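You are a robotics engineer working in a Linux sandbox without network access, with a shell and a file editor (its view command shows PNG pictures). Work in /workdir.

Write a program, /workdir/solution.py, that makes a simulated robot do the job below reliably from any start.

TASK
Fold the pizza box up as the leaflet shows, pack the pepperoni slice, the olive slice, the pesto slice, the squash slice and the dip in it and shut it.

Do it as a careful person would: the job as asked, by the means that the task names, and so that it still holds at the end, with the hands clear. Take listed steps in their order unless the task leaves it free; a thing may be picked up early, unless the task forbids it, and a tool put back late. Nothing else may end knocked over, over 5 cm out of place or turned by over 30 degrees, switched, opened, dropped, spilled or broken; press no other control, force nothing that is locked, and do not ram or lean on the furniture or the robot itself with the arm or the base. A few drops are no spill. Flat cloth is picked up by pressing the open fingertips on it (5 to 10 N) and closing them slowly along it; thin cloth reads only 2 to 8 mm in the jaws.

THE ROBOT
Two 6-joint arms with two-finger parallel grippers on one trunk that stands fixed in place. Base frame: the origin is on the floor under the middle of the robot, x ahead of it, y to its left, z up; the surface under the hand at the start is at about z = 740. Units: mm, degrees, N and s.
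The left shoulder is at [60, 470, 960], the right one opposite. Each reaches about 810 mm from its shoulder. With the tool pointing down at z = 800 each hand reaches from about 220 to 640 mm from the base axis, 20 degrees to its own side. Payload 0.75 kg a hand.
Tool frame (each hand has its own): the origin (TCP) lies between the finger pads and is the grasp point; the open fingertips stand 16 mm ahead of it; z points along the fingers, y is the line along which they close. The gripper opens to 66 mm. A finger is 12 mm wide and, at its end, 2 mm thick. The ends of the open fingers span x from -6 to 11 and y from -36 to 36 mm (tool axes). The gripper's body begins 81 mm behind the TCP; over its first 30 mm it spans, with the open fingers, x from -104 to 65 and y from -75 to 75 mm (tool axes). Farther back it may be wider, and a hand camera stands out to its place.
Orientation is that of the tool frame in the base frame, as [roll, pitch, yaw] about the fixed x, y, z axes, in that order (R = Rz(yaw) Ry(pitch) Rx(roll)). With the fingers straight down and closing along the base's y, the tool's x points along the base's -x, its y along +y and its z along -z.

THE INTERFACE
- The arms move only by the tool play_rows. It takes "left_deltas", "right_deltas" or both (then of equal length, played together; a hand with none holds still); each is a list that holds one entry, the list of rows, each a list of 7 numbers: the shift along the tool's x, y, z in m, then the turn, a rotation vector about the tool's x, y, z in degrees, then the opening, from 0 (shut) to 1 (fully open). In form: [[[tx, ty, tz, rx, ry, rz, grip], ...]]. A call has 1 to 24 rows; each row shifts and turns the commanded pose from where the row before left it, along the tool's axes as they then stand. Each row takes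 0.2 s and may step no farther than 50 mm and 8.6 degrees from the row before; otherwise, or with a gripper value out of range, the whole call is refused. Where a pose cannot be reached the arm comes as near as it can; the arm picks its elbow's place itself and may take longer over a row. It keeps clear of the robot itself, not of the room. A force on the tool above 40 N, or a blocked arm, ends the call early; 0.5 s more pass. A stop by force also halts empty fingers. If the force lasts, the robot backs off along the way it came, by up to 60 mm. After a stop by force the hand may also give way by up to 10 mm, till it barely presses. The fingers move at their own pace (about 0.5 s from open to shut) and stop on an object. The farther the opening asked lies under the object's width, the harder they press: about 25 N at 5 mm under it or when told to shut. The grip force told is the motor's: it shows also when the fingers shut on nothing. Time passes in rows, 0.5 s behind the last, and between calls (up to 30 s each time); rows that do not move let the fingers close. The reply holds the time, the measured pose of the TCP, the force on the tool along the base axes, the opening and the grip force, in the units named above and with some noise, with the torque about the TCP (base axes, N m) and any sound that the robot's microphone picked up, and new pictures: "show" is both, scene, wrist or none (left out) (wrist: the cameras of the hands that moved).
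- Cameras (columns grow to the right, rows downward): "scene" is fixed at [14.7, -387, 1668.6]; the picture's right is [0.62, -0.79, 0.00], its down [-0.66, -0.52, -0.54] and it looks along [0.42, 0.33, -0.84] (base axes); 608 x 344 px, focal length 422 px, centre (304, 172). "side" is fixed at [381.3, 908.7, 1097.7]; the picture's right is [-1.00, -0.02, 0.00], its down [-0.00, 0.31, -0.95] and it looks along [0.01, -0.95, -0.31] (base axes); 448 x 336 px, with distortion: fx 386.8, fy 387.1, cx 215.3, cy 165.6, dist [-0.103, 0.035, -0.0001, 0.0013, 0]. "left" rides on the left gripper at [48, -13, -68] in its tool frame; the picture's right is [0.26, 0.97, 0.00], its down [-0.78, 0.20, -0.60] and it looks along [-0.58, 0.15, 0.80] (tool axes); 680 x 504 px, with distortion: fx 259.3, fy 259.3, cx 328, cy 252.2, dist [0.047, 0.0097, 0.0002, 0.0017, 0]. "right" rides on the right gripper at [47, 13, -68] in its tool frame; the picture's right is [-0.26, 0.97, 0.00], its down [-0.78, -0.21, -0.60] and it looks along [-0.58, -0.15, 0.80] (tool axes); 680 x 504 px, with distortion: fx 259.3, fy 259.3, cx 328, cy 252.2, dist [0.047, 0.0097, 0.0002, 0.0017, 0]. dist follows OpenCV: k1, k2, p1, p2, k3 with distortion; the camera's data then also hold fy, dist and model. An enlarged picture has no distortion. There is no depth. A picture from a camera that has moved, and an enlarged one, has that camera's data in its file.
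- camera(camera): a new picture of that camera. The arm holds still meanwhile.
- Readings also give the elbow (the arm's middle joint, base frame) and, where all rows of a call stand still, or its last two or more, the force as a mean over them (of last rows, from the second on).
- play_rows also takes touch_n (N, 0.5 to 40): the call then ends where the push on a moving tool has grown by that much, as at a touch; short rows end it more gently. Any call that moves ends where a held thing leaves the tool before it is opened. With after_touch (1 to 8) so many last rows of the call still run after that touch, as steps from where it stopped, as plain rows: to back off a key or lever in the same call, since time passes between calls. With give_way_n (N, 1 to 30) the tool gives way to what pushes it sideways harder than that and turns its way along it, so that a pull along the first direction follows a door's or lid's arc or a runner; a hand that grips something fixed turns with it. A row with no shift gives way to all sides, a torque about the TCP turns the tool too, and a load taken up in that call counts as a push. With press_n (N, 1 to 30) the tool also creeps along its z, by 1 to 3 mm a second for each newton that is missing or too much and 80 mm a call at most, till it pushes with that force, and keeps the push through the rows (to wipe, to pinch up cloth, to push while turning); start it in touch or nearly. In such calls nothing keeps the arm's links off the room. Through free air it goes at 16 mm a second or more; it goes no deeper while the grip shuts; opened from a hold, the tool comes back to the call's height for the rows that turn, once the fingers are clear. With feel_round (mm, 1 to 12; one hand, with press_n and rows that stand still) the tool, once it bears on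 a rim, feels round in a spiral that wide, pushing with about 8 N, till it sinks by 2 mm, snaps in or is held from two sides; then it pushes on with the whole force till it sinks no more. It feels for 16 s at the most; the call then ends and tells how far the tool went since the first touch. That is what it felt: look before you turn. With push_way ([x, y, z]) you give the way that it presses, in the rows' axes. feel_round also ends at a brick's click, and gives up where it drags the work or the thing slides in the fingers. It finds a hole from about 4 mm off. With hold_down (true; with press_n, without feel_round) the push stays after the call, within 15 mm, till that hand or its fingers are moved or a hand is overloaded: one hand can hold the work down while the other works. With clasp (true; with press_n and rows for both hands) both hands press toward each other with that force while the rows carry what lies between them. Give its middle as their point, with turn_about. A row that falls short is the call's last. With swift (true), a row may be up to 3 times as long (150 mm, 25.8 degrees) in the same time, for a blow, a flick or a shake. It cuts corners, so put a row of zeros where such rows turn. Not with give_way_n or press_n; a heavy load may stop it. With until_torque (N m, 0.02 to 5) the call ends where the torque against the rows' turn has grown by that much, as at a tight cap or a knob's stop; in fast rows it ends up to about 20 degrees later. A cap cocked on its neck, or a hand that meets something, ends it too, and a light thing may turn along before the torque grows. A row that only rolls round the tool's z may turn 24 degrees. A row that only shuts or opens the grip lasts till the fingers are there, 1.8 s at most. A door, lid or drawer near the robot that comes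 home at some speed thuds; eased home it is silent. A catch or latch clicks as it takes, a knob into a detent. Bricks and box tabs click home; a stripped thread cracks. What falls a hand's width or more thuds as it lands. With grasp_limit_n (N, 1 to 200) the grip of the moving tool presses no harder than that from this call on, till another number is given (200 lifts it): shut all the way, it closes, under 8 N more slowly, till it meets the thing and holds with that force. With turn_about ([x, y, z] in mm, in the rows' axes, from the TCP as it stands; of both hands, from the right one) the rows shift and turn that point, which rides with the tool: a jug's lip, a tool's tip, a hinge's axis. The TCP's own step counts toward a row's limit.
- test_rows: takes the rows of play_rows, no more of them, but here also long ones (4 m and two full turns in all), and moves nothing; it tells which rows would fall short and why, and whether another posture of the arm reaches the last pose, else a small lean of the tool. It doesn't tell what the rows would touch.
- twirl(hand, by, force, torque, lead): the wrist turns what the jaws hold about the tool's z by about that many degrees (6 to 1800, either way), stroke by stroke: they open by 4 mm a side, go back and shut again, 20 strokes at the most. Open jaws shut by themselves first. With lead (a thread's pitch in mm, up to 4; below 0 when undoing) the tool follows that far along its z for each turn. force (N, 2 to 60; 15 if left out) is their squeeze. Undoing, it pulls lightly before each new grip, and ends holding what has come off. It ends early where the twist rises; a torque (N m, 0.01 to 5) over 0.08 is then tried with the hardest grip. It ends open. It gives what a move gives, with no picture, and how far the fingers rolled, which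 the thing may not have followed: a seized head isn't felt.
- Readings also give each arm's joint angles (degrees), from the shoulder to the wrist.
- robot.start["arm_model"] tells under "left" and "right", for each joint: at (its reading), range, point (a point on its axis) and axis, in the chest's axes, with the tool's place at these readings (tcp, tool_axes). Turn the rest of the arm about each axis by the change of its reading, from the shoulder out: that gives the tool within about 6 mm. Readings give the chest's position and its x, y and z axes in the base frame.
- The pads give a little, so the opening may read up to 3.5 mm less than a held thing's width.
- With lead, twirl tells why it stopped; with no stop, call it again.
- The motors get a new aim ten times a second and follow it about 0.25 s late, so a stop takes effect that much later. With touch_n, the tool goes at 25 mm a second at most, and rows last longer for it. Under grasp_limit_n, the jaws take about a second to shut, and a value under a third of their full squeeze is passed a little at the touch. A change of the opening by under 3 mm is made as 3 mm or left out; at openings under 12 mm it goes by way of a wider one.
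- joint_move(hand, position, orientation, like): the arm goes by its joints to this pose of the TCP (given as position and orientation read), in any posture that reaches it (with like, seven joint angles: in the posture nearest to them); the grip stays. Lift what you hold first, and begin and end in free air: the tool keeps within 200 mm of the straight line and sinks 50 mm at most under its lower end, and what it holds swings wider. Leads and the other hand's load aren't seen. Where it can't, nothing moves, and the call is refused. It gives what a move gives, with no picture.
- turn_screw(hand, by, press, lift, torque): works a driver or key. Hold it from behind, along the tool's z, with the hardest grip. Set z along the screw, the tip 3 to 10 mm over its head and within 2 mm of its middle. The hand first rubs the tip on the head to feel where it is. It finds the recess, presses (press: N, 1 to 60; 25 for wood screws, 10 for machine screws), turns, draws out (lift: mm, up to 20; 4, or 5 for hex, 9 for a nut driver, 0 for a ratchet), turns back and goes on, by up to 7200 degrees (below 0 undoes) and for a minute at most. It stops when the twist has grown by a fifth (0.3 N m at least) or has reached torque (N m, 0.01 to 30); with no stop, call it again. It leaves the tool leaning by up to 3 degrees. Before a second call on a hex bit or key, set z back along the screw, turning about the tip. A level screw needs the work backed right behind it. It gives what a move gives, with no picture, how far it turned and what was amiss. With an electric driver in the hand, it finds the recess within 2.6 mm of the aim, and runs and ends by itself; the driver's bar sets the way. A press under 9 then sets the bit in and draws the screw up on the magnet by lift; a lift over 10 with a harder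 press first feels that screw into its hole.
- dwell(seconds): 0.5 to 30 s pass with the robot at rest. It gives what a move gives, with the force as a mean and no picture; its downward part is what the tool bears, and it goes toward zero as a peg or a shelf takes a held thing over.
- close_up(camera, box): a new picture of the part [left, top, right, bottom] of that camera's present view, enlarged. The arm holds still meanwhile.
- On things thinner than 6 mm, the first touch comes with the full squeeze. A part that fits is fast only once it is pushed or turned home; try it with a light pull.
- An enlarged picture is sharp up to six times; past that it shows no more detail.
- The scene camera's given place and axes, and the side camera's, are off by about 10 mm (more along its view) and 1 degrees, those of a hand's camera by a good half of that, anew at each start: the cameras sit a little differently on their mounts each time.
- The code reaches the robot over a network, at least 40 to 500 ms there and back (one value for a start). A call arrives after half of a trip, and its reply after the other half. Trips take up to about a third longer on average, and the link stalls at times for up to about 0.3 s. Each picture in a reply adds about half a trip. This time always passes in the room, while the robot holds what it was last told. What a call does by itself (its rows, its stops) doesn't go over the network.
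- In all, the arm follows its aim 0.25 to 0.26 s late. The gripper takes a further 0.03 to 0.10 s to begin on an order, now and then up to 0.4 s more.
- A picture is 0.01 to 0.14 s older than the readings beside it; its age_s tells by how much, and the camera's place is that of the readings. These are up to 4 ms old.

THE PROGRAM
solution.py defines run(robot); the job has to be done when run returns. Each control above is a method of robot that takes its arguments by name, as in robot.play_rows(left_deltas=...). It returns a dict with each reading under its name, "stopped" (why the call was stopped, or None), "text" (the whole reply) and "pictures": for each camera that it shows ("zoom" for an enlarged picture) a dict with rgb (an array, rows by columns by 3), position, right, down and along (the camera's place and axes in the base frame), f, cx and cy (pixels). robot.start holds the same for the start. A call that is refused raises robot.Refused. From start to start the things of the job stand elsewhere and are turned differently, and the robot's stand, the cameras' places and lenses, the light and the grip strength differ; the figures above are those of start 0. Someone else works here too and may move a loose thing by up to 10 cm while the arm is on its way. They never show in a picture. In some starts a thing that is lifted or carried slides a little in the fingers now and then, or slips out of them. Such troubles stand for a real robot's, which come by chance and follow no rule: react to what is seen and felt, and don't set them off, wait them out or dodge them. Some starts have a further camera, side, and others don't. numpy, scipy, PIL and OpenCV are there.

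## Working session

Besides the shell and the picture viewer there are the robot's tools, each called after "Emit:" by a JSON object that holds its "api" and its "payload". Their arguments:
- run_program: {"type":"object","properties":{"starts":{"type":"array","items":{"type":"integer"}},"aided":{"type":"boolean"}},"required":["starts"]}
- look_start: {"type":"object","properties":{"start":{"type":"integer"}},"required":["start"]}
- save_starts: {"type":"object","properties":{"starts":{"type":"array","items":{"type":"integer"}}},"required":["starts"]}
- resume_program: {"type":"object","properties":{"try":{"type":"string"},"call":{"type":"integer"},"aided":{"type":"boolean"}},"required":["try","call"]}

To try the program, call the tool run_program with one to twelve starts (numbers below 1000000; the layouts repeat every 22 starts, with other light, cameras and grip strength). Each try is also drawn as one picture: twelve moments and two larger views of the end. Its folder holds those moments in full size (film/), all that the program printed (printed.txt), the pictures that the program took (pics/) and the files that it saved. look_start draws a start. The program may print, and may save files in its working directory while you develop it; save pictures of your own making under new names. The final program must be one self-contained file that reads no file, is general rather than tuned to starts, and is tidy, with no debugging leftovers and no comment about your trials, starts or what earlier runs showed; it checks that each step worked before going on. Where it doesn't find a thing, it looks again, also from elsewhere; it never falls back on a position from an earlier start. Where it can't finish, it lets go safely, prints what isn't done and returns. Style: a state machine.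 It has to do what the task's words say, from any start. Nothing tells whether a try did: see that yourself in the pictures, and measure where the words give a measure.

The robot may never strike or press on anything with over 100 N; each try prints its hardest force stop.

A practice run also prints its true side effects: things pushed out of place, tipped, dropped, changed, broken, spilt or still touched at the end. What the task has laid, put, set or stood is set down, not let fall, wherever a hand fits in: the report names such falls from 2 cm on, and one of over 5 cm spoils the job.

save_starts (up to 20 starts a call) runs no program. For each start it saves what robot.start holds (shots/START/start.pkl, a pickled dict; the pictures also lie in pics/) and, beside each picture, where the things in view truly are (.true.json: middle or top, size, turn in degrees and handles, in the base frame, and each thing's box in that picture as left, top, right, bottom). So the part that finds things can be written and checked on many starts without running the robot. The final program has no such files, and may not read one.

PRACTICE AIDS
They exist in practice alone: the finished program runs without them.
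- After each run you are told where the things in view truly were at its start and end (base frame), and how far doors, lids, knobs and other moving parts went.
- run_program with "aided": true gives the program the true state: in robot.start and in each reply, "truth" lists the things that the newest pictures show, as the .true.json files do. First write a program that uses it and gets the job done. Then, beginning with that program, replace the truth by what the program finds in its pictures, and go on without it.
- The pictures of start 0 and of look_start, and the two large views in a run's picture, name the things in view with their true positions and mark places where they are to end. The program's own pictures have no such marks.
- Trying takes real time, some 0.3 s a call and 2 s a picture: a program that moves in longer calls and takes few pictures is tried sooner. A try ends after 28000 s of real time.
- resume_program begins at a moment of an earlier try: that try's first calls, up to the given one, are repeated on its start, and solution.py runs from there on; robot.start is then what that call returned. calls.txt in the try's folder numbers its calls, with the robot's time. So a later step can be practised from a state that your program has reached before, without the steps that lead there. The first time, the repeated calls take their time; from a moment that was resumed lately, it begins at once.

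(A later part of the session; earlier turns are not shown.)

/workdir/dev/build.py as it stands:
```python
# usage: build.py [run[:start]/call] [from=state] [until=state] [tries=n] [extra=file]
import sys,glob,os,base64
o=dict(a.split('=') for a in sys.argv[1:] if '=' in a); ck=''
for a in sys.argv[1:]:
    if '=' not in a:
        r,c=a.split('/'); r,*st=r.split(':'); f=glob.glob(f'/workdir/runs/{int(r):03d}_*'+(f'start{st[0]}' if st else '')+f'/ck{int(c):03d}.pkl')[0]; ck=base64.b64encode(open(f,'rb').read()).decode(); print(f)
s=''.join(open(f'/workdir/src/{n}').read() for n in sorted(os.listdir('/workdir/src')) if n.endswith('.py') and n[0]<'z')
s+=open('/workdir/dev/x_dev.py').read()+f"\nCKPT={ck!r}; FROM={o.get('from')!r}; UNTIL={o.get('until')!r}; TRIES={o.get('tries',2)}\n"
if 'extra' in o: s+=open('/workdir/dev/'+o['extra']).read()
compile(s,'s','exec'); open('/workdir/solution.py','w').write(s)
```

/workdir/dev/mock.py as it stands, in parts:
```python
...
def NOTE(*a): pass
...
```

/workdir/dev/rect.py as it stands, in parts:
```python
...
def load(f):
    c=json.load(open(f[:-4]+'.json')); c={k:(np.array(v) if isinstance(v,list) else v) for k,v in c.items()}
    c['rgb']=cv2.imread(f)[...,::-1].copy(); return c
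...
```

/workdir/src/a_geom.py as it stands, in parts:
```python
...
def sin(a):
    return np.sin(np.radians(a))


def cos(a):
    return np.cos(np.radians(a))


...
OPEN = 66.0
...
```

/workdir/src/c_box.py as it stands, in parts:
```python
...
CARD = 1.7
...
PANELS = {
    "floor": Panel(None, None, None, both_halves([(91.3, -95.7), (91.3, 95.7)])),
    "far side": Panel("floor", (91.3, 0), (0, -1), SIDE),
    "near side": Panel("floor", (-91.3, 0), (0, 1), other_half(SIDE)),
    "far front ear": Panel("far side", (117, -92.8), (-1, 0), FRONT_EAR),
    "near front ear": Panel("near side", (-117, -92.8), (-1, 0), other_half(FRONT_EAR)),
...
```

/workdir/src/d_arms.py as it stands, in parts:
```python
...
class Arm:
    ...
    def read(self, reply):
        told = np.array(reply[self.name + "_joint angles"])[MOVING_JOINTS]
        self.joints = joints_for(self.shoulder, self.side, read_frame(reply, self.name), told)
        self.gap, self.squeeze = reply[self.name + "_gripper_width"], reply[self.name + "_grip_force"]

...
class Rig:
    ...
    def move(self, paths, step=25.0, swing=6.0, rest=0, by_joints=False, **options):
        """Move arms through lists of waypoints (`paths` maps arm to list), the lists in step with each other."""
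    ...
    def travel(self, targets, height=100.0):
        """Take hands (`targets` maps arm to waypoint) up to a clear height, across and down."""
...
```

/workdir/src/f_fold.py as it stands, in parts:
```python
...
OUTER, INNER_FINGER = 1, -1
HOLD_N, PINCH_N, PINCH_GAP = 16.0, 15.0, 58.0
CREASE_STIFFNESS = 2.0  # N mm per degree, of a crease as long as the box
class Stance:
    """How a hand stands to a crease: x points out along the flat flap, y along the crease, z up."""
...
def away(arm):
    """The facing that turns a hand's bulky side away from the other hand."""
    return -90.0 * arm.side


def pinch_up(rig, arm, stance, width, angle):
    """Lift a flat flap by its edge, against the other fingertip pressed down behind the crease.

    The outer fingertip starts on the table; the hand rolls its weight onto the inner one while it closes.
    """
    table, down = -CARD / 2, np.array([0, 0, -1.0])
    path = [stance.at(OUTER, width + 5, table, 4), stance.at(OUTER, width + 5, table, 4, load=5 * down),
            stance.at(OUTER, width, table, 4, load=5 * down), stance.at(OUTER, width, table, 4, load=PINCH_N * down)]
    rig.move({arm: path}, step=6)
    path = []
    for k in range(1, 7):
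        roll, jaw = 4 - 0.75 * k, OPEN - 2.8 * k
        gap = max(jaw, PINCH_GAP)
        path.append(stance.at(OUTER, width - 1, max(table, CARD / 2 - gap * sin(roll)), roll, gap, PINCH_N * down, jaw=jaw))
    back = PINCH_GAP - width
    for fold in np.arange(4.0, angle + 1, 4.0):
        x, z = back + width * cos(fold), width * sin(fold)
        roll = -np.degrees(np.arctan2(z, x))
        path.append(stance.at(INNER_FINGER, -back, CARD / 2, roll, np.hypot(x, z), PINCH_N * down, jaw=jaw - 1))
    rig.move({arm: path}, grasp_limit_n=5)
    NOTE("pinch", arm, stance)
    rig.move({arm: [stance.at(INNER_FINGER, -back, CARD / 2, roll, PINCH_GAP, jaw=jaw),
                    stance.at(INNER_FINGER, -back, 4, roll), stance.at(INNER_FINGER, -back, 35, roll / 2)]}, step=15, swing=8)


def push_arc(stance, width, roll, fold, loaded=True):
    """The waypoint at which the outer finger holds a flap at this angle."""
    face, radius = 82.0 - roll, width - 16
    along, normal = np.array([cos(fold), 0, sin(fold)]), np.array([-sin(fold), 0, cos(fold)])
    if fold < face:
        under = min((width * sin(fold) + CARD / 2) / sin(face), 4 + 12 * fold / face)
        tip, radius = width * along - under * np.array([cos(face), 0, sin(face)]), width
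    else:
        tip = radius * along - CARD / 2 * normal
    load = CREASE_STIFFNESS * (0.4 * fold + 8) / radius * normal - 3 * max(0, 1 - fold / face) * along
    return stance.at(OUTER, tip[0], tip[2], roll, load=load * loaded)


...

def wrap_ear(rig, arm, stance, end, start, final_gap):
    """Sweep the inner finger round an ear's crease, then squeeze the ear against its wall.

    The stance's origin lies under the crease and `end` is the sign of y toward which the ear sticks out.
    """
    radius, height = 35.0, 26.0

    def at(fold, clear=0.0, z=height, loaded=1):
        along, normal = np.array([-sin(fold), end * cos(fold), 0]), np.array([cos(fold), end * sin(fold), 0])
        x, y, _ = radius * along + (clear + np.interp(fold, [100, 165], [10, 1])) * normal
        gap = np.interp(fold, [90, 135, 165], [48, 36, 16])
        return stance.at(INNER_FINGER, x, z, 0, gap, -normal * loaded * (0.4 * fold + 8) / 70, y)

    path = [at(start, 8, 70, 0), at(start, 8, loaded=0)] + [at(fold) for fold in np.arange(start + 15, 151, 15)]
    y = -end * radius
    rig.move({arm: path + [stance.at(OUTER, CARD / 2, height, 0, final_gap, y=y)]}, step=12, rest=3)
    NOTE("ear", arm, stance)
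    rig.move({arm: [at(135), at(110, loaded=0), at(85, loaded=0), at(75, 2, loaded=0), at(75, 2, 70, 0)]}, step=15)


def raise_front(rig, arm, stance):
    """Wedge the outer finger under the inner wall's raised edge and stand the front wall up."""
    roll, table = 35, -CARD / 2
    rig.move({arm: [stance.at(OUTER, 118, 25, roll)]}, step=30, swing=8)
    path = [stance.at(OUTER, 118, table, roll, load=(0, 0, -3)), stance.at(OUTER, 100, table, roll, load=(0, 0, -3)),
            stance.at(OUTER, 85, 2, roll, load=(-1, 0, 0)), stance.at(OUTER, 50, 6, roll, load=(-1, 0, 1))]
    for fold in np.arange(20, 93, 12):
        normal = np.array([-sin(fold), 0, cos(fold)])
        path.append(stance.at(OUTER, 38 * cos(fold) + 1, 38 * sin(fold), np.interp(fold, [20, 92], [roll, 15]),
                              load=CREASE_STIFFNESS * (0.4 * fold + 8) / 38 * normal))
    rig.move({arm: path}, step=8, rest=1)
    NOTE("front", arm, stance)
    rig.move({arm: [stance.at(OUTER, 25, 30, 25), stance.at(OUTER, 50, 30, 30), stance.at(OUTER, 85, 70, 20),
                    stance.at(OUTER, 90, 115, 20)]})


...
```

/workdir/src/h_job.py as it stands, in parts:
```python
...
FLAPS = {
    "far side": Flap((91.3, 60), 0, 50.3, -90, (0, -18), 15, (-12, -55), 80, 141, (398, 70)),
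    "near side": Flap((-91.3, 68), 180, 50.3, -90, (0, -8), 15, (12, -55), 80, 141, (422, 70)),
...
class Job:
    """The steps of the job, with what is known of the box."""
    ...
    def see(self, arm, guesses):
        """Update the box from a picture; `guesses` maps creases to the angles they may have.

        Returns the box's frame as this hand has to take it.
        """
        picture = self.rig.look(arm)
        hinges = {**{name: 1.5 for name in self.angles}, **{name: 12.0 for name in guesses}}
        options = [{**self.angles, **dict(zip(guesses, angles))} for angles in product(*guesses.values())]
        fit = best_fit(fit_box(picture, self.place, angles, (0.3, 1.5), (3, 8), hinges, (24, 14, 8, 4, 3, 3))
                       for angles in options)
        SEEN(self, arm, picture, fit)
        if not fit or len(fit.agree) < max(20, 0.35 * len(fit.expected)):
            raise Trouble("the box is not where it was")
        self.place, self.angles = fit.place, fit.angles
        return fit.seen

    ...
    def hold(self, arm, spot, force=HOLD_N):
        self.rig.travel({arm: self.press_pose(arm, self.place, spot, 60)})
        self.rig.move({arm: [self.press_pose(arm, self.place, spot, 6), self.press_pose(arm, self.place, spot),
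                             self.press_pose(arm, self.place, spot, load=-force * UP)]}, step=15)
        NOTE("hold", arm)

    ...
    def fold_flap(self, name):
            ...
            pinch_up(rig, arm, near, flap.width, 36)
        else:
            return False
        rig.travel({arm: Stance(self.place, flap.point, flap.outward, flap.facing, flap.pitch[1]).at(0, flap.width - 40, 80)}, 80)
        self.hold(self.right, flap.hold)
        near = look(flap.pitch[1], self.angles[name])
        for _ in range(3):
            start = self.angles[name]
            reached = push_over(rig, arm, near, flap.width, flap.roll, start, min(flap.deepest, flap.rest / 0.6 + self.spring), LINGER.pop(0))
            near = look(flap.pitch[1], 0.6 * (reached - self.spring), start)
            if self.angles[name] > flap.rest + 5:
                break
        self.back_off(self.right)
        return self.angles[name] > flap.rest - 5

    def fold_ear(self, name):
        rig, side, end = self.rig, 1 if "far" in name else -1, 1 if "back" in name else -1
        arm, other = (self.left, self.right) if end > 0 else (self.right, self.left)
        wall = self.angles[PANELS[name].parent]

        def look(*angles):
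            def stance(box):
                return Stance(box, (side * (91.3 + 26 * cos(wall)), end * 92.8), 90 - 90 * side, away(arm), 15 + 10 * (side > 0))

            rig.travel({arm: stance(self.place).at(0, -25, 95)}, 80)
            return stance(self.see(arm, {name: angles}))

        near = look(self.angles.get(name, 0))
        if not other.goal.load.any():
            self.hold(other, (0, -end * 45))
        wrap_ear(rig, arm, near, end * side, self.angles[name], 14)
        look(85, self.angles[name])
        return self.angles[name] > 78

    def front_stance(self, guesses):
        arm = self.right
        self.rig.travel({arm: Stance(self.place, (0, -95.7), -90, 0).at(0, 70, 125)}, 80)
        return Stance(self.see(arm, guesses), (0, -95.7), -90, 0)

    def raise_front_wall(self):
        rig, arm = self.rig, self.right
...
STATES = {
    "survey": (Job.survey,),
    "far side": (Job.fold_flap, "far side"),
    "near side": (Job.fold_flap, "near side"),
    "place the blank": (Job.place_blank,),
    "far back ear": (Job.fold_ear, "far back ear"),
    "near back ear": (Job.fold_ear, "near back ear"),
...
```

Emit:
{"api": "resume_program", "payload": {"try": "019_start8", "call": 88, "aided": true}}

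```text
start 8: the program ran to its end; ended at 503 s after 123 calls; force stops 0; side effects: pizza is still touched; picture: runs/022_start8/film.png
truly, at the start (base frame, mm): pizza box middle [355.0, 49.0, 741.0], turned 3.0 degrees; pepperoni slice middle [326.0, -290.0, 759.0], turned -89.0 degrees; pizza box inside top [355.0, 50.0, 742.0], turned 3.0 degrees; olive slice middle [332.0, -380.0, 759.0], turned -88.0 degrees; pesto slice middle [434.0, -284.0, 759.0], turned -84.0 degrees; squash slice middle [440.0, -374.0, 759.0], turned -88.0 degrees; dip middle [539.0, -323.0, 760.0], turned -87.0 degrees; pizza box left front ear middle [245.0, -78.0, 741.0], turned to -0.0 degrees (shut 90.0, open 0.0); pizza box front wall middle [361.0, -72.0, 741.0], turned to -0.0 degrees (shut 90.0, open 0.0); pizza box left side middle [239.0, 44.0, 741.0], turned to 0.0 degrees (shut 90.0, open 0.0); pizza box wall top middle [362.0, -100.0, 741.0], turned to -0.0 degrees (shut 90.0, open 0.0); pizza box inner wall middle [363.0, -128.0, 741.0], turned to -0.0 degrees (shut 90.0, open 0.0); pizza box right front ear middle [477.0, -68.0, 741.0], turned to -0.0 degrees (shut 90.0, open 0.0); pizza box right side middle [472.0, 54.0, 741.0], turned to 0.0 degrees (shut 90.0, open 0.0); pizza box left back ear middle [234.0, 164.0, 741.0], turned to 0.0 degrees (shut 90.0, open 0.0); pizza box back wall middle [350.0, 170.0, 741.0], turned to -0.0 degrees (shut 90.0, open 0.0)
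truly, at the end (base frame, mm): pizza box middle [419.0, 58.0, 741.0], turned -3.0 degrees; pepperoni slice middle [326.0, -290.0, 759.0], turned -89.0 degrees; pizza box inside top [419.0, 60.0, 742.0], turned -3.0 degrees; olive slice middle [332.0, -380.0, 759.0], turned -88.0 degrees; pesto slice middle [434.0, -284.0, 759.0], turned -84.0 degrees; squash slice middle [440.0, -374.0, 759.0], turned -88.0 degrees; dip middle [539.0, -323.0, 760.0], turned -87.0 degrees; pizza box front wall middle [412.0, -63.0, 742.0], turned to 0.9 degrees (shut 90.0, open 0.0); pizza box left back ear middle [333.0, 183.0, 766.0], turned to 1.8 degrees (shut 90.0, open 0.0); pizza box wall top middle [410.0, -91.0, 742.0], turned to -0.0 degrees (shut 90.0, open 0.0); pizza box left side middle [326.0, 63.0, 767.0], turned to 86.3 degrees (shut 90.0, open 0.0); pizza box right side middle [515.0, 53.0, 766.0], turned to 78.0 degrees (shut 90.0, open 0.0); pizza box left front ear middle [315.0, -58.0, 766.0], turned to -8.0 degrees (shut 90.0, open 0.0); pizza box right front ear middle [510.0, -69.0, 765.0], turned to -3.8 degrees (shut 90.0, open 0.0); pizza box inner wall middle [409.0, -118.0, 743.0], turned to -0.0 degrees (shut 90.0, open 0.0); pizza box back wall middle [425.0, 179.0, 741.0], turned to 0.0 degrees (shut 90.0, open 0.0)
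truly, parts that move: pizza box left front ear turns from 90 (shut) to 0 (open) degrees: -0 at the start, -20.3 to 0.1 on the way, -8 at the end; pizza box front wall turns from 90 (shut) to 0 (open) degrees: -0 at the start, -0 to 1 on the way, 0.9 at the end; pizza box left side turns from 90 (shut) to 0 (open) degrees: 0 at the start, 0 to 144.6 on the way, 86.3 at the end; pizza box wall top turns from 90 (shut) to 0 (open) degrees: -0 at the start, -0 to -0 on the way, -0 at the end; pizza box inner wall turns from 90 (shut) to 0 (open) degrees: -0 at the start, -0 to -0 on the way, -0 at the end; pizza box right front ear turns from 90 (shut) to 0 (open) degrees: -0 at the start, -3.8 to -0 on the way, -3.8 at the end; pizza box right side turns from 90 (shut) to 0 (open) degrees: 0 at the start, 0 to 113.2 on the way, 78 at the end; pizza box left back ear turns from 90 (shut) to 0 (open) degrees: 0 at the start, -20.2 to 1.8 on the way, 1.8 at the end
FAILED near back ear
calls 211 fbe=88 fs=78 fw=1 ffe=-4 nfe=-8 ns=86 nbe=2
```

```bash
cd /workdir/runs/022_start8; cat log.txt
```

```text
[88] STATE near side t=198
[91]  see l 149 156 [383.7  62.6] 1.8 fs=82 | T ([387.0, 59.0], 2.0, 0) fbe=-4 fs=82 ffe=-4
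[93]   hold [379.9 121.8 743.3] miss [-1.9 -0.7 -0.2] gap 66.0 0.1 F [-5.  4. 16.] | fbe=-4 fs=82 ffe=-4
[97]  see l 147 154 [425.8  67.8] 1.4 fs=82 | T ([429.0, 64.0], 1.0, 0) fbe=-4 fs=82 ffe=-4
[100]  see l 108 119 [425.4  67.1] 1.3 fs=82 ns=-0 | T ([429.0, 64.0], 1.0, 0) ffe=-4
[105]   pinch o [35.3  0.9 24.6] i [-4.5  0.6  0.9] miss [-1.1  0.7 -2.8] gap 46.4 0.1 F [-9.  9. 22.] | ffe=-4
[108]  see l 108 118 [427.7  66.3] 1.2 fs=82 ns=0 | T ([431.0, 63.0], 1.0, 0) ffe=-4
[112]   pinch o [36.4  1.2 24.1] i [-3.4  1.1  0.7] miss [ 0.   1.2 -3.3] gap 46.1 0.1 F [-9.  8. 22.] | ffe=-4
[115]  see l 108 118 [430.   65.2] 1.2 fs=82 ns=0 | T ([434.0, 62.0], 1.0, 0) ffe=-4
[118]   pinch o [36.5  1.9 25. ] i [-4.4  1.9  1. ] miss [-0.4  1.9 -2.6] gap 47.4 0.0 F [-8.  7. 21.] | ffe=-4
[121]  see l 108 119 [431.9  64.8] 1.3 fs=82 ns=0 | T ([435.0, 62.0], 1.0, 0) ffe=-4
[126]   pinch o [36.5  1.5 24.1] i [-3.2  1.3  0.6] miss [ 0.1  1.4 -3.3] gap 46.1 0.0 F [-8.  8. 20.] | ffe=-4
[127] END near side False fbe=-4 fs=82 ffe=-4 ([438.0, 60.0], 1.0, 0)
[127] STATE near side t=279
[130]  see l 147 155 [434.8  64.4] 1.5 fs=82 ns=0 | T ([438.0, 60.0], 1.0, 0) fbe=-4 fs=82
[132]   hold [431.9 125.2 743.1] miss [-1.3  0.9 -0.3] gap 66.0 0.0 F [-1.  1. 15.] | fbe=-4 fs=82
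[136]  see l 144 149 [421.5  68.7] 1.3 fs=82 ns=0 | T ([425.0, 65.0], 1.0, 0) fbe=-4 fs=82 ffe=-4
[139]  see l 118 120 [421.3  67.7] 1.2 fs=82 ns=1 | T ([425.0, 65.0], 1.0, 0) ffe=-4
[145]   pinch o [41.   0.4 27.5] i [-3.4  0.5  1. ] miss [ 2.3  0.5 -1.4] gap 51.7 5.4 F [-13.  12.  26.] | ffe=-4 ns=35
[148]  see l 107 117 [424.   66.9] 1.6 fs=82 ns=14 | T ([428.0, 64.0], 2.0, 0) ffe=-4 ns=13
[151]   hold [438.9  13.9 743.3] miss [ 1.4  1.6 -0.9] gap 66.0 0.0 F [ 4.  4. 16.] | fs=82 ffe=-4 ns=13
[153]  see l 93 116 [424.3  66.5] 1.7 fs=82 ns=13 | T ([428.0, 64.0], 2.0, 0) fs=82 ffe=-4 ns=13
[155]   over 141 o [-26.9   0.6  22.6] i [-90.7  -0.4  39.4] miss [-0.8  0.1  0.2] gap 66.0 0.1 F [-8.  5.  8.] | fs=82 ffe=-4 ns=134
[158]  see l 94 114 [429.1  65.7] 0.1 fs=82 ns=68 | T ([432.0, 63.0], 0.0, 0) fs=82 ffe=-4 ns=69
[161]   over 145 o [-27.6  -2.2  20.3] i [-91.5  -2.4  37. ] miss [-1.6 -2.3 -2.1] gap 66.0 0.1 F [-5.  4.  6.] | fs=82 ffe=-4 nfe=-20 ns=145 nbe=-20
[164]  see l 161 241 [429.2  68.5] -0.2 fs=82 ns=82 | T ([433.0, 62.0], 0.0, 0) fs=82 ffe=-4 nfe=-8 ns=86 nbe=-8
[167]   over 146 o [-30.3  -2.7  21.3] i [-94.1  -3.1  38.1] miss [-4.2 -2.9 -1.1] gap 66.0 0.0 F [-6.  3.  6.] | fs=82 ffe=-4 nfe=-20 ns=144 nbe=-20
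[170]  see l 160 245 [429.4  67.8] -0.2 fs=82 ns=83 | T ([433.0, 62.0], 0.0, 0) fs=82 ffe=-4 nfe=-8 ns=86 nbe=-8
[172] END near side True fbe=-4 fs=82 ffe=-4 nfe=-8 ns=86 nbe=-8 ([433.0, 63.0], 0.0, 0)
[172] STATE place the blank t=420
[175]  see l 132 139 [431.   66.4] 0.0 fs=82 ns=86 | T ([433.0, 63.0], 0.0, 0) fbe=-4 ffe=-4 nfe=-8 ns=86 nbe=-8
[177]   hold [431.4 127.8 743. ] miss [ 0.5  1.4 -0.4] gap 66.0 0.0 F [-1. -0. 15.] | fbe=-4 fs=82 ffe=-4 ns=86 nbe=-8
[181]  see l 133 139 [400.  69.] -0.1 fs=82 ns=86 | T ([403.0, 65.0], 0.0, 0) fbe=-4 fs=82 ffe=-4 ns=86 nbe=-8
[181] END place the blank True fbe=-4 fs=82 ffe=-4 nfe=-8 ns=86 nbe=-8 ([403.0, 65.0], 0.0, 0)
[181] STATE far back ear t=438
[183]  see l 125 144 [401.   69.2] -0.0 fs=82 ns=86 fbe=-4 | T ([403.0, 65.0], 0.0, 0) fbe=-4 fs=82 ffe=-4 nfe=-8
[185]   hold [400.   21.6 743.3] miss [-0.9 -2.6 -0.9] gap 65.8 0.1 F [-7. -8. 20.] | fbe=-4 fs=82 ffe=-4 nfe=-8 ns=86
[187]   ear o [  9.6 -24.9  26.7] i [ -4.2 -25.1  26.5] miss [ 8.9 10.   0.6] gap 13.8 0.1 F [-7.  8.  5.] | fbe=13 fs=110 fw=1 ffe=-4 bw=-3 nfe=-8 ns=86
[190]  see l 105 121 [398.3  68. ] 1.0 fs=81 ns=86 fbe=4 | T ([401.0, 65.0], 1.0, 0) fbe=3 fs=82 fw=1 ffe=-4 nfe=-8 ns=86
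[190] END far back ear False fbe=3 fs=82 fw=1 ffe=-4 nfe=-8 ns=86 nbe=-8 ([401.0, 65.0], 1.0, 0)
[190] STATE far back ear t=457
[192]  see l 105 121 [398.2  67.7] 1.0 fs=81 ns=86 fbe=4 | T ([401.0, 65.0], 1.0, 0) fbe=3 fs=82 fw=1 ffe=-4 nfe=-8 ns=86
[194]   ear o [  1.7 -34.1  24.7] i [-10.9 -34.1  24.7] miss [ 1.5  0.9 -1.3] gap 12.6 0.3 F [-1.  1.  3.] | fbe=167 fs=84 fw=1 ffe=-4 nfe=-8 ns=86
[197]  see l 116 134 [398.9  69.4] 1.0 fs=78 ns=86 fbe=88 | T ([401.0, 65.0], 1.0, 0) fbe=88 fs=78 fw=1 ffe=-4 nfe=-8 ns=86
[197] END far back ear True fbe=88 fs=78 fw=1 ffe=-4 nfe=-8 ns=86 nbe=-8 ([401.0, 65.0], 1.0, 0)
[197] STATE near back ear t=472
[199]  see l 118 131 [398.5  70.2] 0.9 fs=77 ns=86 fbe=87 nbe=-7 | T ([401.0, 65.0], 1.0, 0) fs=78 fw=1 ffe=-4 nfe=-8 ns=86 nbe=-8
[201]   ear o [-0.1 35.7 26.1] i [-15.1  35.7  26.1] miss [-1.5  0.7  0.1] gap 15.0 0.1 F [-1.  2.  4.] | fs=78 fw=1 ffe=-4 nfe=-8 ns=110
[204]  see l 107 121 [406.  67.] -1.0 fs=77 ns=87 fbe=87 nbe=2 | T ([409.0, 62.0], -1.0, 0) fs=78 fw=1 ffe=-4 nfe=-8 ns=86 nbe=1
[204] END near back ear False fbe=88 fs=78 fw=1 ffe=-4 nfe=-8 ns=86 nbe=1 ([409.0, 62.0], -1.0, 0)
[204] STATE near back ear t=487
[206]  see l 112 123 [406.   66.2] -1.0 fs=77 ns=87 fbe=86 nbe=2 | T ([409.0, 63.0], -1.0, 0) fs=78 fw=1 ffe=-4 nfe=-8 ns=86 nbe=1
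[208]   ear o [ 0.5 35.4 25.4] i [-12.8  35.4  25.4] miss [-0.   0.4 -0.6] gap 13.3 0.1 F [-6.  6.  2.] | fs=78 fw=1 ffe=-4 nfe=-8 ns=106
[211]  see l 106 124 [414.7  62.2] -3.2 fs=77 ns=87 fbe=86 nbe=2 | T ([419.0, 58.0], -3.0, 0) fs=78 fw=1 ffe=-4 nfe=-8 ns=86 nbe=2
[211] END near back ear False fbe=88 fs=78 fw=1 ffe=-4 nfe=-8 ns=86 nbe=2 ([419.0, 58.0], -3.0, 0)
[211] lag [[-0.22, -0.99, -0.4, 0.29, 0.0, -0.27], [0.08, 0.71, 0.31, 0.16, 0.19, 0.17]] [[-0.14, -0.9, -0.66, 0.22, 0.04, -0.03], [0.07, 0.58, 0.34, 0.1, 0.04, 0.19]]
```

```bash
cd /workdir/src
python3 - <<'EOF'
s=open('f_fold.py').read()
i=s.index('def pinch_up'); j=s.index('def push_arc')
s=s[:i]+'''def pinch_up(rig, arm, stance, width, angle):
    """Lift a flat flap by its edge, against the other fingertip pressed down behind the crease.

    The outer fingertip starts on the table; the hand rolls its weight onto the inner one while it closes.
    """
    table, down = -CARD / 2, np.array([0, 0, -1.0])
    path = [stance.at(OUTER, width + 3.5, table, 3.5), stance.at(OUTER, width + 3.5, table, 3.5, load=4 * down),
            stance.at(OUTER, width, table, 3.5, load=4 * down), stance.at(OUTER, width, table, 3.5, load=PINCH_N * down)]
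    for k in range(1, 8):
        roll, jaw = 3.5 - 0.55 * k, OPEN - 2.4 * k
        gap = max(jaw, 58)
        path.append(stance.at(OUTER, width - 1, max(table, CARD / 2 - gap * sin(roll)), roll, gap, PINCH_N * down, jaw=jaw))
    rig.move({arm: path}, step=6, rest=1, grasp_limit_n=10)
    NOTE("scan", arm, stance)
    back, gap = arm.gap - width, arm.gap
    if arm.squeeze > 3:
        path = []
        for fold in np.arange(4.0, angle + 1, 4.0):
            x, z = back + width * cos(fold), width * sin(fold)
            roll = -np.degrees(np.arctan2(z, x))
            path.append(stance.at(INNER_FINGER, -back, CARD / 2, roll, np.hypot(x, z), 13 * down, jaw=gap - 10))
        rig.move({arm: path}, grasp_limit_n=5)
        NOTE("pinch", arm, stance)
    rig.move({arm: [stance.at(INNER_FINGER, -back, CARD / 2, roll, gap, jaw=arm.goal.jaw),
                    stance.at(INNER_FINGER, -back, 4, roll), stance.at(INNER_FINGER, -back, 35, roll / 2)]}, step=15, swing=8)


'''+s[j:]
s=s.replace("HOLD_N, PINCH_N, PINCH_GAP = 16.0, 15.0, 58.0","HOLD_N, PINCH_N = 18.0, 18.0")
i=s.index('def wrap_ear'); j=s.index('def raise_front')
s=s[:i]+'''def ear_point(end, fold, radius, off):
    """A point beside an ear, and the ear's outer normal; `end` is the sign of y toward which it sticks out."""
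    along, normal = np.array([-sin(fold), end * cos(fold), 0]), np.array([cos(fold), end * sin(fold), 0])
    return radius * along + off * normal, normal


def start_ear(rig, arm, stance, end, start):
    """Push an ear round with the outer fingertip, low down so that its wall stays upright."""
    def at(fold, clear=0.0, z=8.0):
        (x, y, _), normal = ear_point(end, fold, 42, clear + 1 + 5 * sin(fold))
        return stance.at(OUTER, x, z, 12, load=-normal * (clear == 0) * (0.4 * fold + 8) / 42, y=y)

    path = [at(start, 10, 65), at(start, 10)] + [at(fold) for fold in np.linspace(start, 115, 9)[1:]]
    for k in range(0, len(path), 2):
        rig.move({arm: path[k:k + 2]}, step=12)
        NOTE("ear1", arm, stance)
    rig.move({arm: [at(80, 1), at(50, 8), at(45, 8, 65)]}, step=20)


def wrap_ear(rig, arm, stance, end, start, final_gap, linger):
    """Sweep the inner finger round a half-folded ear, then squeeze the ear against its wall."""
    radius, height = 38.0, 22.0

    def at(fold, clear=0.0, z=height):
        (x, y, _), normal = ear_point(end, fold, radius, clear + np.interp(fold, [100, 165], [11, 1]))
        gap = np.clip(8 - x, 30 if fold < 100 else 16, OPEN)
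        return stance.at(INNER_FINGER, x, z, 0, gap, -normal * (clear == 0) * (0.4 * fold + 8) / radius, y)

    path = [at(start, 10, 70), at(start, 10)] + [at(fold) for fold in np.linspace(start, 150, 7)[1:]]
    for k in range(0, len(path), 2):
        rig.move({arm: path[k:k + 2]}, step=12)
        NOTE("ear2", arm, stance)
    rig.move({arm: [stance.at(OUTER, CARD / 2, height, 0, final_gap, y=-end * radius)]}, step=12, rest=int(linger * 5),
             grasp_limit_n=12)
    NOTE("ear", arm, stance)
    rig.move({arm: [at(135), at(110, 0.1), at(85, 2), at(75, 4), at(75, 4, 70)]}, step=15)


'''+s[j:]
open('f_fold.py','w').write(s)
s=open('h_job.py').read()
s=s.replace('''        hinges = {**{name: 1.5 for name in self.angles}, **{name: 12.0 for name in guesses}}''','''        loose = [name for name, panel in PANELS.items() if panel.parent in guesses]
        hinges = {**{name: 1.5 for name in self.angles}, **{name: 5.0 for name in loose}, **{name: 12.0 for name in guesses}}''')
s=s.replace("LINGER.pop(0)","8").replace("if self.angles[name] > flap.rest + 5:","if self.angles[name] > flap.rest - 5:").replace("80, 141,","85, 141,")
i=s.index('    def fold_ear'); j=s.index('    def front_stance')
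s=s[:i]+'''    def fold_ear(self, name):
        rig, side, end = self.rig, 1 if "far" in name else -1, 1 if "back" in name else -1
        arm, other = (self.left, self.right) if end > 0 else (self.right, self.left)

        def stance(box, height):
            u = 91.3 + height * cos(self.angles[PANELS[name].parent])
            return Stance(box, (side * u, end * 92.8), 90 - 90 * side, away(arm), 15 + 10 * (side > 0))

        def look(*angles):
            rig.travel({arm: stance(self.place, 0).at(0, -25, 95)}, 80)
            return self.see(arm, {name: angles, PANELS[name].parent: [self.angles[PANELS[name].parent]]})

        if not other.goal.load.any():
            rig.travel({arm: stance(self.place, 0).at(0, -25, 95)}, 80)
            self.hold(other, (0, -end * 45))
        seen = look(self.angles.get(name, 0))
        if self.angles[name] < 35:
            start_ear(rig, arm, stance(seen, 8), end * side, self.angles[name])
            seen = look(55, self.angles[name])
        if self.angles[name] >= 35:
            wrap_ear(rig, arm, stance(seen, 22), end * side, self.angles[name], 15, 1)
            look(85, self.angles[name])
        return self.angles[name] > 78

'''+s[j:]
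s=s.replace('''    "survey": (Job.survey,),
    "far side": (Job.fold_flap, "far side"),
    "near side": (Job.fold_flap, "near side"),
    "place the blank": (Job.place_blank,),
''','''    "survey": (Job.survey,),
    "near side": (Job.fold_flap, "near side"),
    "far side": (Job.fold_flap, "far side"),
''').replace("(398, 70))","(402, 70))")
open('h_job.py','w').write(s)
EOF
cd ../dev; python3 mock.py 7 0 2>&1 | tail -3;  python3 build.py 22/181 from="far back ear" until="inner wall"
```

```text
  File "<string>", line 980, in fold_flap
  File "<string>", line 766, in push_over
AttributeError: type object 'R' has no attribute 'dwell'
/workdir/runs/022_start8/ck181.pkl
```

Emit:
{"api": "resume_program", "payload": {"try": "022_start8", "call": 181, "aided": true}}

```text
start 8: the program ran to its end; ended at 616 s after 97 calls; force stops 0; side effects: pizza is still touched; picture: runs/023_start8/film.png
truly, at the start (base frame, mm): pizza box middle [355.0, 49.0, 741.0], turned 3.0 degrees; pepperoni slice middle [326.0, -290.0, 759.0], turned -89.0 degrees; pizza box inside top [355.0, 50.0, 742.0], turned 3.0 degrees; olive slice middle [332.0, -380.0, 759.0], turned -88.0 degrees; pesto slice middle [434.0, -284.0, 759.0], turned -84.0 degrees; squash slice middle [440.0, -374.0, 759.0], turned -88.0 degrees; dip middle [539.0, -323.0, 760.0], turned -87.0 degrees; pizza box left front ear middle [245.0, -78.0, 741.0], turned to -0.0 degrees (shut 90.0, open 0.0); pizza box front wall middle [361.0, -72.0, 741.0], turned to -0.0 degrees (shut 90.0, open 0.0); pizza box left side middle [239.0, 44.0, 741.0], turned to 0.0 degrees (shut 90.0, open 0.0); pizza box wall top middle [362.0, -100.0, 741.0], turned to -0.0 degrees (shut 90.0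, open 0.0); pizza box inner wall middle [363.0, -128.0, 741.0], turned to -0.0 degrees (shut 90.0, open 0.0); pizza box right front ear middle [477.0, -68.0, 741.0], turned to -0.0 degrees (shut 90.0, open 0.0); pizza box right side middle [472.0, 54.0, 741.0], turned to 0.0 degrees (shut 90.0, open 0.0); pizza box left back ear middle [234.0, 164.0, 741.0], turned to 0.0 degrees (shut 90.0, open 0.0); pizza box back wall middle [350.0, 170.0, 741.0], turned to -0.0 degrees (shut 90.0, open 0.0)
truly, at the end (base frame, mm): pizza box middle [404.0, 65.0, 741.0], turned 0.0 degrees; pepperoni slice middle [326.0, -290.0, 759.0], turned -89.0 degrees; pizza box inside top [404.0, 66.0, 742.0], turned 0.0 degrees; olive slice middle [332.0, -380.0, 759.0], turned -88.0 degrees; pesto slice middle [434.0, -284.0, 759.0], turned -84.0 degrees; squash slice middle [440.0, -374.0, 759.0], turned -88.0 degrees; dip middle [539.0, -323.0, 760.0], turned -87.0 degrees; pizza box inner wall middle [403.0, -111.0, 749.0], turned to 13.6 degrees (shut 90.0, open 0.0); pizza box back wall middle [405.0, 186.0, 741.0], turned to 0.0 degrees (shut 90.0, open 0.0); pizza box wall top middle [403.0, -84.0, 741.0], turned to 2.8 degrees (shut 90.0, open 0.0); pizza box left back ear middle [338.0, 161.0, 769.0], turned to 84.5 degrees (shut 90.0, open 0.0); pizza box right back ear middle [474.0, 160.0, 772.0], turned to 84.1 degrees (shut 90.0, open 0.0); pizza box front wall middle [403.0, -56.0, 741.0], turned to -0.0 degrees (shut 90.0, open 0.0); pizza box left side middle [310.0, 66.0, 767.0], turned to 84.6 degrees (shut 90.0, open 0.0); pizza box left front ear middle [339.0, -27.0, 769.0], turned to 91.5 degrees (shut 90.0, open 0.0); pizza box right front ear middle [472.0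, -28.0, 772.0], turned to 90.0 degrees (shut 90.0, open 0.0)
truly, parts that move: pizza box left front ear turns from 90 (shut) to 0 (open) degrees: -0 at the start, -20.3 to 166.7 on the way, 91.5 at the end; pizza box front wall turns from 90 (shut) to 0 (open) degrees: -0 at the start, -0.1 to 0.1 on the way, -0 at the end; pizza box left side turns from 90 (shut) to 0 (open) degrees: 0 at the start, 0 to 144.6 on the way, 84.6 at the end; pizza box wall top turns from 90 (shut) to 0 (open) degrees: -0 at the start, -0 to 16.9 on the way, 2.8 at the end; pizza box inner wall turns from 90 (shut) to 0 (open) degrees: -0 at the start, -0 to 35.6 on the way, 13.6 at the end; pizza box right front ear turns from 90 (shut) to 0 (open) degrees: -0 at the start, -3.8 to 167 on the way, 90 at the end; pizza box right side turns from 90 (shut) to 0 (open) degrees: 0 at the start, 0 to 84.7 on the way, 77.6 at the end; pizza box left back ear turns from 90 (shut) to 0 (open) degrees: 0 at the start, -20.2 to 166.7 on the way, 84.5 at the end
FAILED front wall
calls 278 ffe=90 wt=3 iw=14 nbe=84 fbe=84 ns=85 fs=78 nfe=92
```

```bash
cd /workdir/runs/023_start8; cut -c1-190 log.txt
```

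```text
[181] STATE far back ear t=438
[184]   hold [400.2  23.1 743.4] miss [ 0.2 -0.9 -0.8] gap 66.0 0.0 F [-3. -1. 17.] | ffe=-4 fbe=-4 ns=86 fs=82 nfe=-8
[186]  see l 114 130 [400.6  68.6] -0.0 fs=81 ns=86 fbe=-3 ffe=0 | T ([403.0, 65.0], 0.0, 0) ffe=-4 fbe=-4 ns=86 fs=82 nfe=-8
[187]   ear1 o [10.1 41.6  4.2] i [-54.3  41.7  18.4] miss [-3.   0.3 -3.5] gap 66.0 0.0 F [-8.  3.  4.] | ffe=-4 fbe=-4 ns=86 fs=82 nfe=-8
[188]   ear1 o [-14.4  38.    9.4] i [-79.1  38.1  22.8] miss [ 1.2 -1.   1.3] gap 66.0 0.1 F [14. -5. -6.] | ffe=-4 fbe=26 ns=86 fs=82 nfe=-8
[189]   ear1 o [-32.3  25.9   7.6] i [-96.9  26.1  21.3] miss [-0.5 -1.9 -0.4] gap 66.0 0.1 F [13. -4. -8.] | ffe=-4 fbe=60 ns=86 fs=82 nfe=-8
[190]   ear1 o [-44.    6.5   7.8] i [-108.5    6.8   21.7] miss [-2.6 -2.7 -0.1] gap 66.0 0.2 F [ 2. -1. -5.] | ffe=-4 nbe=-8 fbe=92 ns=86 fs=82 nfe=-8
[191]   ear1 o [-40.5 -14.4   7.9] i [-105.1  -14.8   21.5] miss [-0.1 -1.9 -0.2] gap 66.0 0.0 F [-11.   6.   4.] | ffe=-4 nbe=-8 fbe=122 ns=86 fs=81 nfe=-8
[194]  see l 121 135 [399.9  68.5] -0.2 fs=79 ns=86 fbe=62 ffe=0 | T ([403.0, 65.0], 0.0, 0) ffe=-4 fbe=62 ns=86 fs=80 nfe=-8
[195]   ear2 o [ 8.3 38.5 19.8] i [-24.9  38.4  19.8] miss [-0.5  2.1 -2.2] gap 33.2 0.1 F [ 2. -1.  5.] | ffe=-4 fbe=62 ns=86 fs=80 nfe=-8
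[196]   ear2 o [ 4.8  5.9 20.1] i [-41.4   6.2  20.2] miss [-3.2 -4.1 -1.8] gap 46.2 0.0 F [-10.   5.   4.] | ffe=-4 fbe=92 ns=86 fs=80 nfe=-8
[197]   ear2 o [  7.6 -14.9  21.7] i [-38.8 -14.8  21.3] miss [-1.3 -2.2 -0.5] gap 46.4 0.3 F [-10.   6.   3.] | ffe=-4 fbe=120 ns=86 fs=80 nfe=-8
[198]   ear2 o [ 12.6 -28.6  20.7] i [-22.1 -28.9  20.4] miss [ 2.2  2.5 -1.4] gap 34.7 0.4 F [-14.   6.   3.] | ffe=-4 fbe=147 ns=86 fs=75 nfe=-8
[199]   ear o [  0.3 -34.   18.7] i [-13.1 -34.   18.8] miss [ 0.2  4.  -3.3] gap 13.4 1.3 F [-4.  3.  4.] | ffe=-4 fbe=166 ns=86 fs=85 nfe=-8
[202]  see l 114 131 [399.5  68.2] -0.2 fs=80 ns=86 fbe=78 ffe=0 | T ([403.0, 65.0], 0.0, 0) ffe=-4 fbe=88 ns=86 fs=81 nfe=-8
[202] END far back ear True ffe=-4 nbe=-8 fbe=88 ns=86 fs=81 nfe=-8 ([403.0, 65.0], 0.0, 0)
[202] STATE near back ear t=474
[204]  see l 114 131 [399.7  67.7] -0.3 fs=82 ns=86 fbe=83 ffe=0 nbe=-7 nfe=0 | T ([403.0, 65.0], 0.0, 0) ffe=-4 nbe=-8 ns=86 fs=81 nfe=-8
[205]   ear1 o [ 16.4 -40.6   8.2] i [-47.7 -40.8  21.6] miss [ 1.1 -0.3  0. ] gap 65.5 0.2 F [ 3. -1.  5.] | ffe=-4 nbe=-8 ns=86 fs=81 nfe=-8
[206]   ear1 o [-11.8 -39.6   8.6] i [-76.  -39.7  21.9] miss [2.4 0.1 0.4] gap 65.6 0.2 F [-8.  5.  3.] | ffe=-4 nbe=22 ns=86 fs=81 nfe=-8
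[207]   ear1 o [-28.8 -28.4   8.5] i [-92.9 -28.6  22.2] miss [2.4 0.3 0.5] gap 65.6 0.1 F [-8.  6.  3.] | ffe=-4 nbe=56 fbe=88 ns=86 fs=81 nfe=-8
[208]   ear1 o [-40.1 -10.    9.6] i [-104.1  -10.5   23.7] miss [ 1.4 -0.3  1.8] gap 65.5 0.1 F [-7.  7.  3.] | ffe=-4 nbe=88 fbe=88 ns=86 fs=81 nfe=-8
[209]   ear1 o [-37.7  14.3   9.8] i [-101.8   14.    23.3] miss [2.9 1.4 1.6] gap 65.5 0.0 F [-7.  7.  4.] | ffe=-4 nbe=142 fbe=88 ns=82 fs=81 nfe=-8
[212]  see l 117 131 [400.1  68.5] -0.1 fs=83 ns=75 fbe=86 ffe=0 nbe=70 nfe=0 | T ([403.0, 65.0], 0.0, 0) ffe=-4 nbe=72 ns=76 fs=81 nfe=-8
[213]   ear2 o [  8.3 -32.9  23.2] i [-30.1 -32.9  23.4] miss [-0.5 -0.4  1.3] gap 38.4 0.1 F [ 2. -2.  5.] | ffe=-4 nbe=72 ns=76 fs=81 nfe=-8
[214]   ear2 o [10.3 -3.6 24. ] i [-37.   -3.4  24.4] miss [2.1 2.8 2.2] gap 47.3 0.0 F [-6.  7.  2.] | ffe=-4 nbe=97 ns=76 fs=81 nfe=-8
[215]   ear2 o [13.2 16.6 23.1] i [-30.2  17.3  23.2] miss [5.4 2.1 1.2] gap 43.4 0.0 F [-7.  8.  2.] | ffe=-4 nbe=131 ns=76 fs=81 nfe=-8
[216]   ear2 o [15.6 32.5 23.8] i [-15.9  32.9  23.6] miss [6.8 1.4 1.7] gap 31.5 0.5 F [-6.  8.  2.] | ffe=-4 nbe=159 ns=74 fs=81 nfe=-8
[217]   ear o [ 2.6 37.8 23.6] i [-13.4  37.8  23.6] miss [ 1.3 -0.2  1.6] gap 16.0 0.2 F [-1.  3.  4.] | ffe=-4 nbe=167 ns=81 fs=81 nfe=-8
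[220]  see l 120 132 [400.1  69.2] -0.1 fs=83 ns=80 fbe=87 ffe=0 nbe=91 nfe=0 | T ([403.0, 65.0], 0.0, 0) ffe=-4 nbe=92 ns=81 fs=81 nfe=-8
[220] END near back ear True ffe=-4 nbe=92 fbe=88 ns=81 fs=81 nfe=-8 ([403.0, 65.0], 0.0, 0)
[220] STATE swap t=504
[222] END swap True ffe=-4 nbe=92 fbe=88 ns=81 fs=81 nfe=-8 ([403.0, 65.0], 0.0, 0)
[222] STATE far front ear t=509
[225]   hold [398.7 115.3 742.9] miss [-1.4  1.1 -0.5] gap 65.6 0.1 F [-5.  4. 24.] | ffe=-4 nbe=86 fbe=87 ns=81 fs=81
[227]  see r 95 95 [400.5  64.7] -0.1 fs=81 ns=80 fbe=87 ffe=-3 nbe=91 nfe=0 | T ([403.0, 65.0], 0.0, 0) ffe=-4 nbe=86 fbe=87 ns=81 fs=81
[228]   ear1 o [ 14.3 -43.    8.2] i [-50.2 -43.   21.9] miss [ 1.1 -1.7  0.2] gap 66.0 0.0 F [ 0. -2.  4.] | ffe=-4 nbe=86 fbe=87 ns=81 fs=81
[229]   ear1 o [-15.3 -39.5   7.1] i [-79.9 -39.7  20.9] miss [ 0.3 -0.5 -0.9] gap 66.0 0.0 F [17. 12. -7.] | ffe=25 nbe=86 fbe=87 ns=81 fs=81
[230]   ear1 o [-34.  -26.    7.8] i [-98.6 -26.5  21.6] miss [-2.2  1.6 -0.2] gap 66.0 0.0 F [14. 11. -8.] | ffe=60 nbe=86 fbe=87 ns=81 fs=81
[231]   ear1 o [-43.4  -4.9   9.8] i [-108.    -5.6   23.3] miss [-2.   4.1  1.7] gap 66.0 0.0 F [-11. -12.   3.] | ffe=92 nbe=86 fbe=87 ns=81 fs=81
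[232]   ear1 o [-39.6  14.7   9.2] i [-104.2   14.4   22.9] miss [0.8 1.8 1.2] gap 66.0 0.0 F [-13. -13.   3.] | ffe=120 nbe=86 fbe=86 ns=81 fs=80
[235]  see r 88 88 [400.4  65. ] -0.2 fs=75 ns=80 fbe=87 ffe=60 nbe=91 nfe=0 | T ([403.0, 65.0], 0.0, 0) ffe=61 nbe=86 fbe=85 ns=81 fs=75
[236]   ear2 o [  9.3 -38.   21.1] i [-21.3 -38.   21.2] miss [ 1.2 -0.8 -0.8] gap 30.6 0.1 F [3. 1. 4.] | ffe=61 nbe=86 fbe=85 ns=81 fs=75
[237]   ear2 o [ 6.5 -6.8 21.2] i [-39.9  -6.9  21.2] miss [-1.7  4.2 -0.8] gap 46.4 0.0 F [-12. -11.   3.] | ffe=90 nbe=86 fbe=85 ns=81 fs=75
[238]   ear2 o [11.3 14.5 20.7] i [-35.3  14.6  20.4] miss [ 2.4  2.4 -1.4] gap 46.6 0.2 F [-15. -13.   3.] | ffe=122 nbe=86 fbe=85 ns=81 fs=75
[239]   ear2 o [16.3 26.8 20.5] i [-14.   27.2  20.2] miss [ 8.1 -4.3 -1.6] gap 30.3 0.0 F [-17. -14.   3.] | ffe=157 nbe=86 fbe=84 ns=81 fs=74
[240]   ear o [ 3.1 37.  17.9] i [-12.4  37.1  17.9] miss [ 2.  -1.  -4.1] gap 15.5 0.6 F [-17. -16.   3.] | ffe=167 nbe=86 fbe=84 ns=81 fs=78
[243]  see r 103 103 [401.6  64.1] -0.3 fs=78 ns=79 fbe=87 ffe=92 nbe=91 nfe=0 | T ([404.0, 65.0], 0.0, 0) ffe=90 nbe=86 fbe=84 ns=81 fs=78
[243] END far front ear True ffe=90 nbe=86 fbe=84 ns=81 fs=78 nfe=-8 ([404.0, 65.0], 0.0, 0)
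[243] STATE near front ear t=546
[245]  see r 77 77 [401.1  64.9] -0.3 fs=78 ns=81 fbe=87 ffe=90 nbe=91 nfe=-8 | T ([404.0, 65.0], 0.0, 0) nbe=86 fbe=84 ns=81 fs=78 nfe=-8
[246]   ear1 o [14.6 41.3  9.5] i [-49.6  41.8  23.1] miss [-1.   1.3  1.4] gap 65.6 0.1 F [2. 2. 5.] | nbe=86 fbe=84 ns=81 fs=78 nfe=-8
[247]   ear1 o [-13.5  38.8   8.8] i [-77.7  38.6  22.3] miss [ 0.4 -1.1  0.7] gap 65.6 1.0 F [-7. -9.  3.] | nbe=86 fbe=84 ns=83 fs=78 nfe=24
[248]   ear1 o [-29.5  28.2   8.1] i [-93.7  28.   21.7] miss [ 1.6 -0.8 -0. ] gap 65.6 0.5 F [-8. -9.  3.] | ffe=90 nbe=86 fbe=84 ns=84 nfe=54
[249]   ear1 o [-43.3   8.9   8.7] i [-107.5    9.4   22.3] miss [-1.9 -0.9  0.6] gap 65.6 0.0 F [ -8. -10.   3.] | ffe=90 nbe=86 fbe=84 ns=84 nfe=88
[250]   ear1 o [-39.7 -16.5   8.6] i [-103.7  -16.5   22.4] miss [ 1.  -3.7  0.7] gap 65.5 0.2 F [ -7. -12.   4.] | ffe=90 nbe=86 fbe=84 ns=82 nfe=141
[253]  see r 67 69 [400.4  65. ] -0.3 fs=78 ns=77 fbe=87 ffe=90 nbe=91 nfe=71 | T ([404.0, 65.0], 0.0, 0) nbe=85 fbe=84 ns=76 fs=78 nfe=72
[254]   ear2 o [ 8.6 31.4 24.1] i [-29.1  31.5  24. ] miss [ 0.4 -0.6  2.1] gap 37.7 0.1 F [2. 2. 3.] | nbe=85 fbe=84 ns=76 fs=78 nfe=72
[255]   ear2 o [10.9  3.5 22.9] i [-37.    3.5  23.3] miss [ 2.5 -2.4  1.1] gap 47.9 0.0 F [ -7. -10.   2.] | nbe=85 fbe=84 ns=76 fs=78 nfe=95
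[256]   ear2 o [ 13.7 -18.   23.4] i [-30.3 -18.2  23.4] miss [ 5.5 -3.1  1.4] gap 44.0 0.2 F [ -6. -11.   2.] | nbe=85 fbe=84 ns=76 fs=78 nfe=130
[257]   ear2 o [ 16.8 -33.9  22.1] i [-12.8 -34.3  21.9] miss [ 9.  -2.9  0. ] gap 29.6 1.0 F [ -5. -10.   3.] | nbe=85 fbe=84 ns=75 fs=78 nfe=163
[258]   ear o [  1.1 -37.2  22.3] i [-13.2 -37.1  22.3] miss [0.6 0.8 0.3] gap 14.3 0.4 F [ -7. -12.   2.] | nbe=84 fbe=84 ns=81 fs=78 nfe=167
[261]  see r 67 67 [400.5  65.3] -0.3 fs=78 ns=81 fbe=87 ffe=90 nbe=91 nfe=91 | T ([404.0, 65.0], 0.0, 0) nbe=84 fbe=84 ns=80 fs=78 nfe=92
[261] END near front ear True ffe=90 nbe=84 fbe=84 ns=80 fs=78 nfe=92 ([404.0, 65.0], 0.0, 0)
[261] STATE front wall t=577
[263]  see r 51 51 [401.6  66.4] -0.3 fs=78 ns=81 fbe=87 ffe=90 nbe=91 nfe=91 | T ([404.0, 65.0], 0.0, 0) ffe=90 nbe=84 fbe=84 ns=80 fs=78
[267]   scan o [51.6 -0.3 -0.3] i [-5.2  0.6 -0.1] miss [ 1.3  0.1 -1.2] gap 56.8 8.4 F [ -8. -13.  24.] | ffe=90 wt=1 iw=1 nbe=84 fbe=84 ns=80 nfe=92
[268]   pinch o [38.   0.3 32.1] i [-5.4  0.2  0.5] miss [-1.2  0.2 -1.2] gap 53.7 3.9 F [-10. -16.  21.] | ffe=90 wt=17 iw=26 nbe=84 fbe=84 ns=80 nfe=102
[269] END front wall False ffe=90 wt=2 iw=8 nbe=84 fbe=84 ns=80 fs=78 nfe=92 ([404.0, 65.0], 0.0, 0)
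[269] STATE front wall t=597
[271]  see r 43 53 [401.6  66. ] -0.3 fs=78 ns=81 fbe=87 ffe=90 nbe=91 nfe=91 | T ([404.0, 65.0], 0.0, 0) ffe=90 wt=2 iw=8 nbe=84 fbe=84 ns=80 fs=78
[276]   scan o [49.3 -1.  -0.8] i [-4.9  0.7 -0.4] miss [ 0.3 -0.2 -1.7] gap 54.2 8.0 F [-1. -2. 19.] | ffe=90 wt=3 iw=8 nbe=84 fbe=84 ns=80 nfe=92
[277]   pinch o [37.4 -0.2 29.4] i [-2.5  1.5  0.2] miss [-1.3  0.6 -2.7] gap 49.5 3.5 F [ -9. -11.  19.] | ffe=90 wt=14 iw=36 nbe=84 fbe=84 ns=85 nfe=100
[278] END front wall False ffe=90 wt=3 iw=14 nbe=84 fbe=84 ns=85 fs=78 nfe=92 ([404.0, 65.0], 0.0, 0)
[278] lag [[-0.12, -0.89, -0.54, 0.26, 0.1, -0.18], [0.09, 0.72, 0.34, 0.13, 0.2, 0.13]] [[-0.23, -1.11, -0.05, -0.16, -0.43, 0.25], [0.08, 0.64, 0.34, 0.14, 0.09, 0.2]]
```

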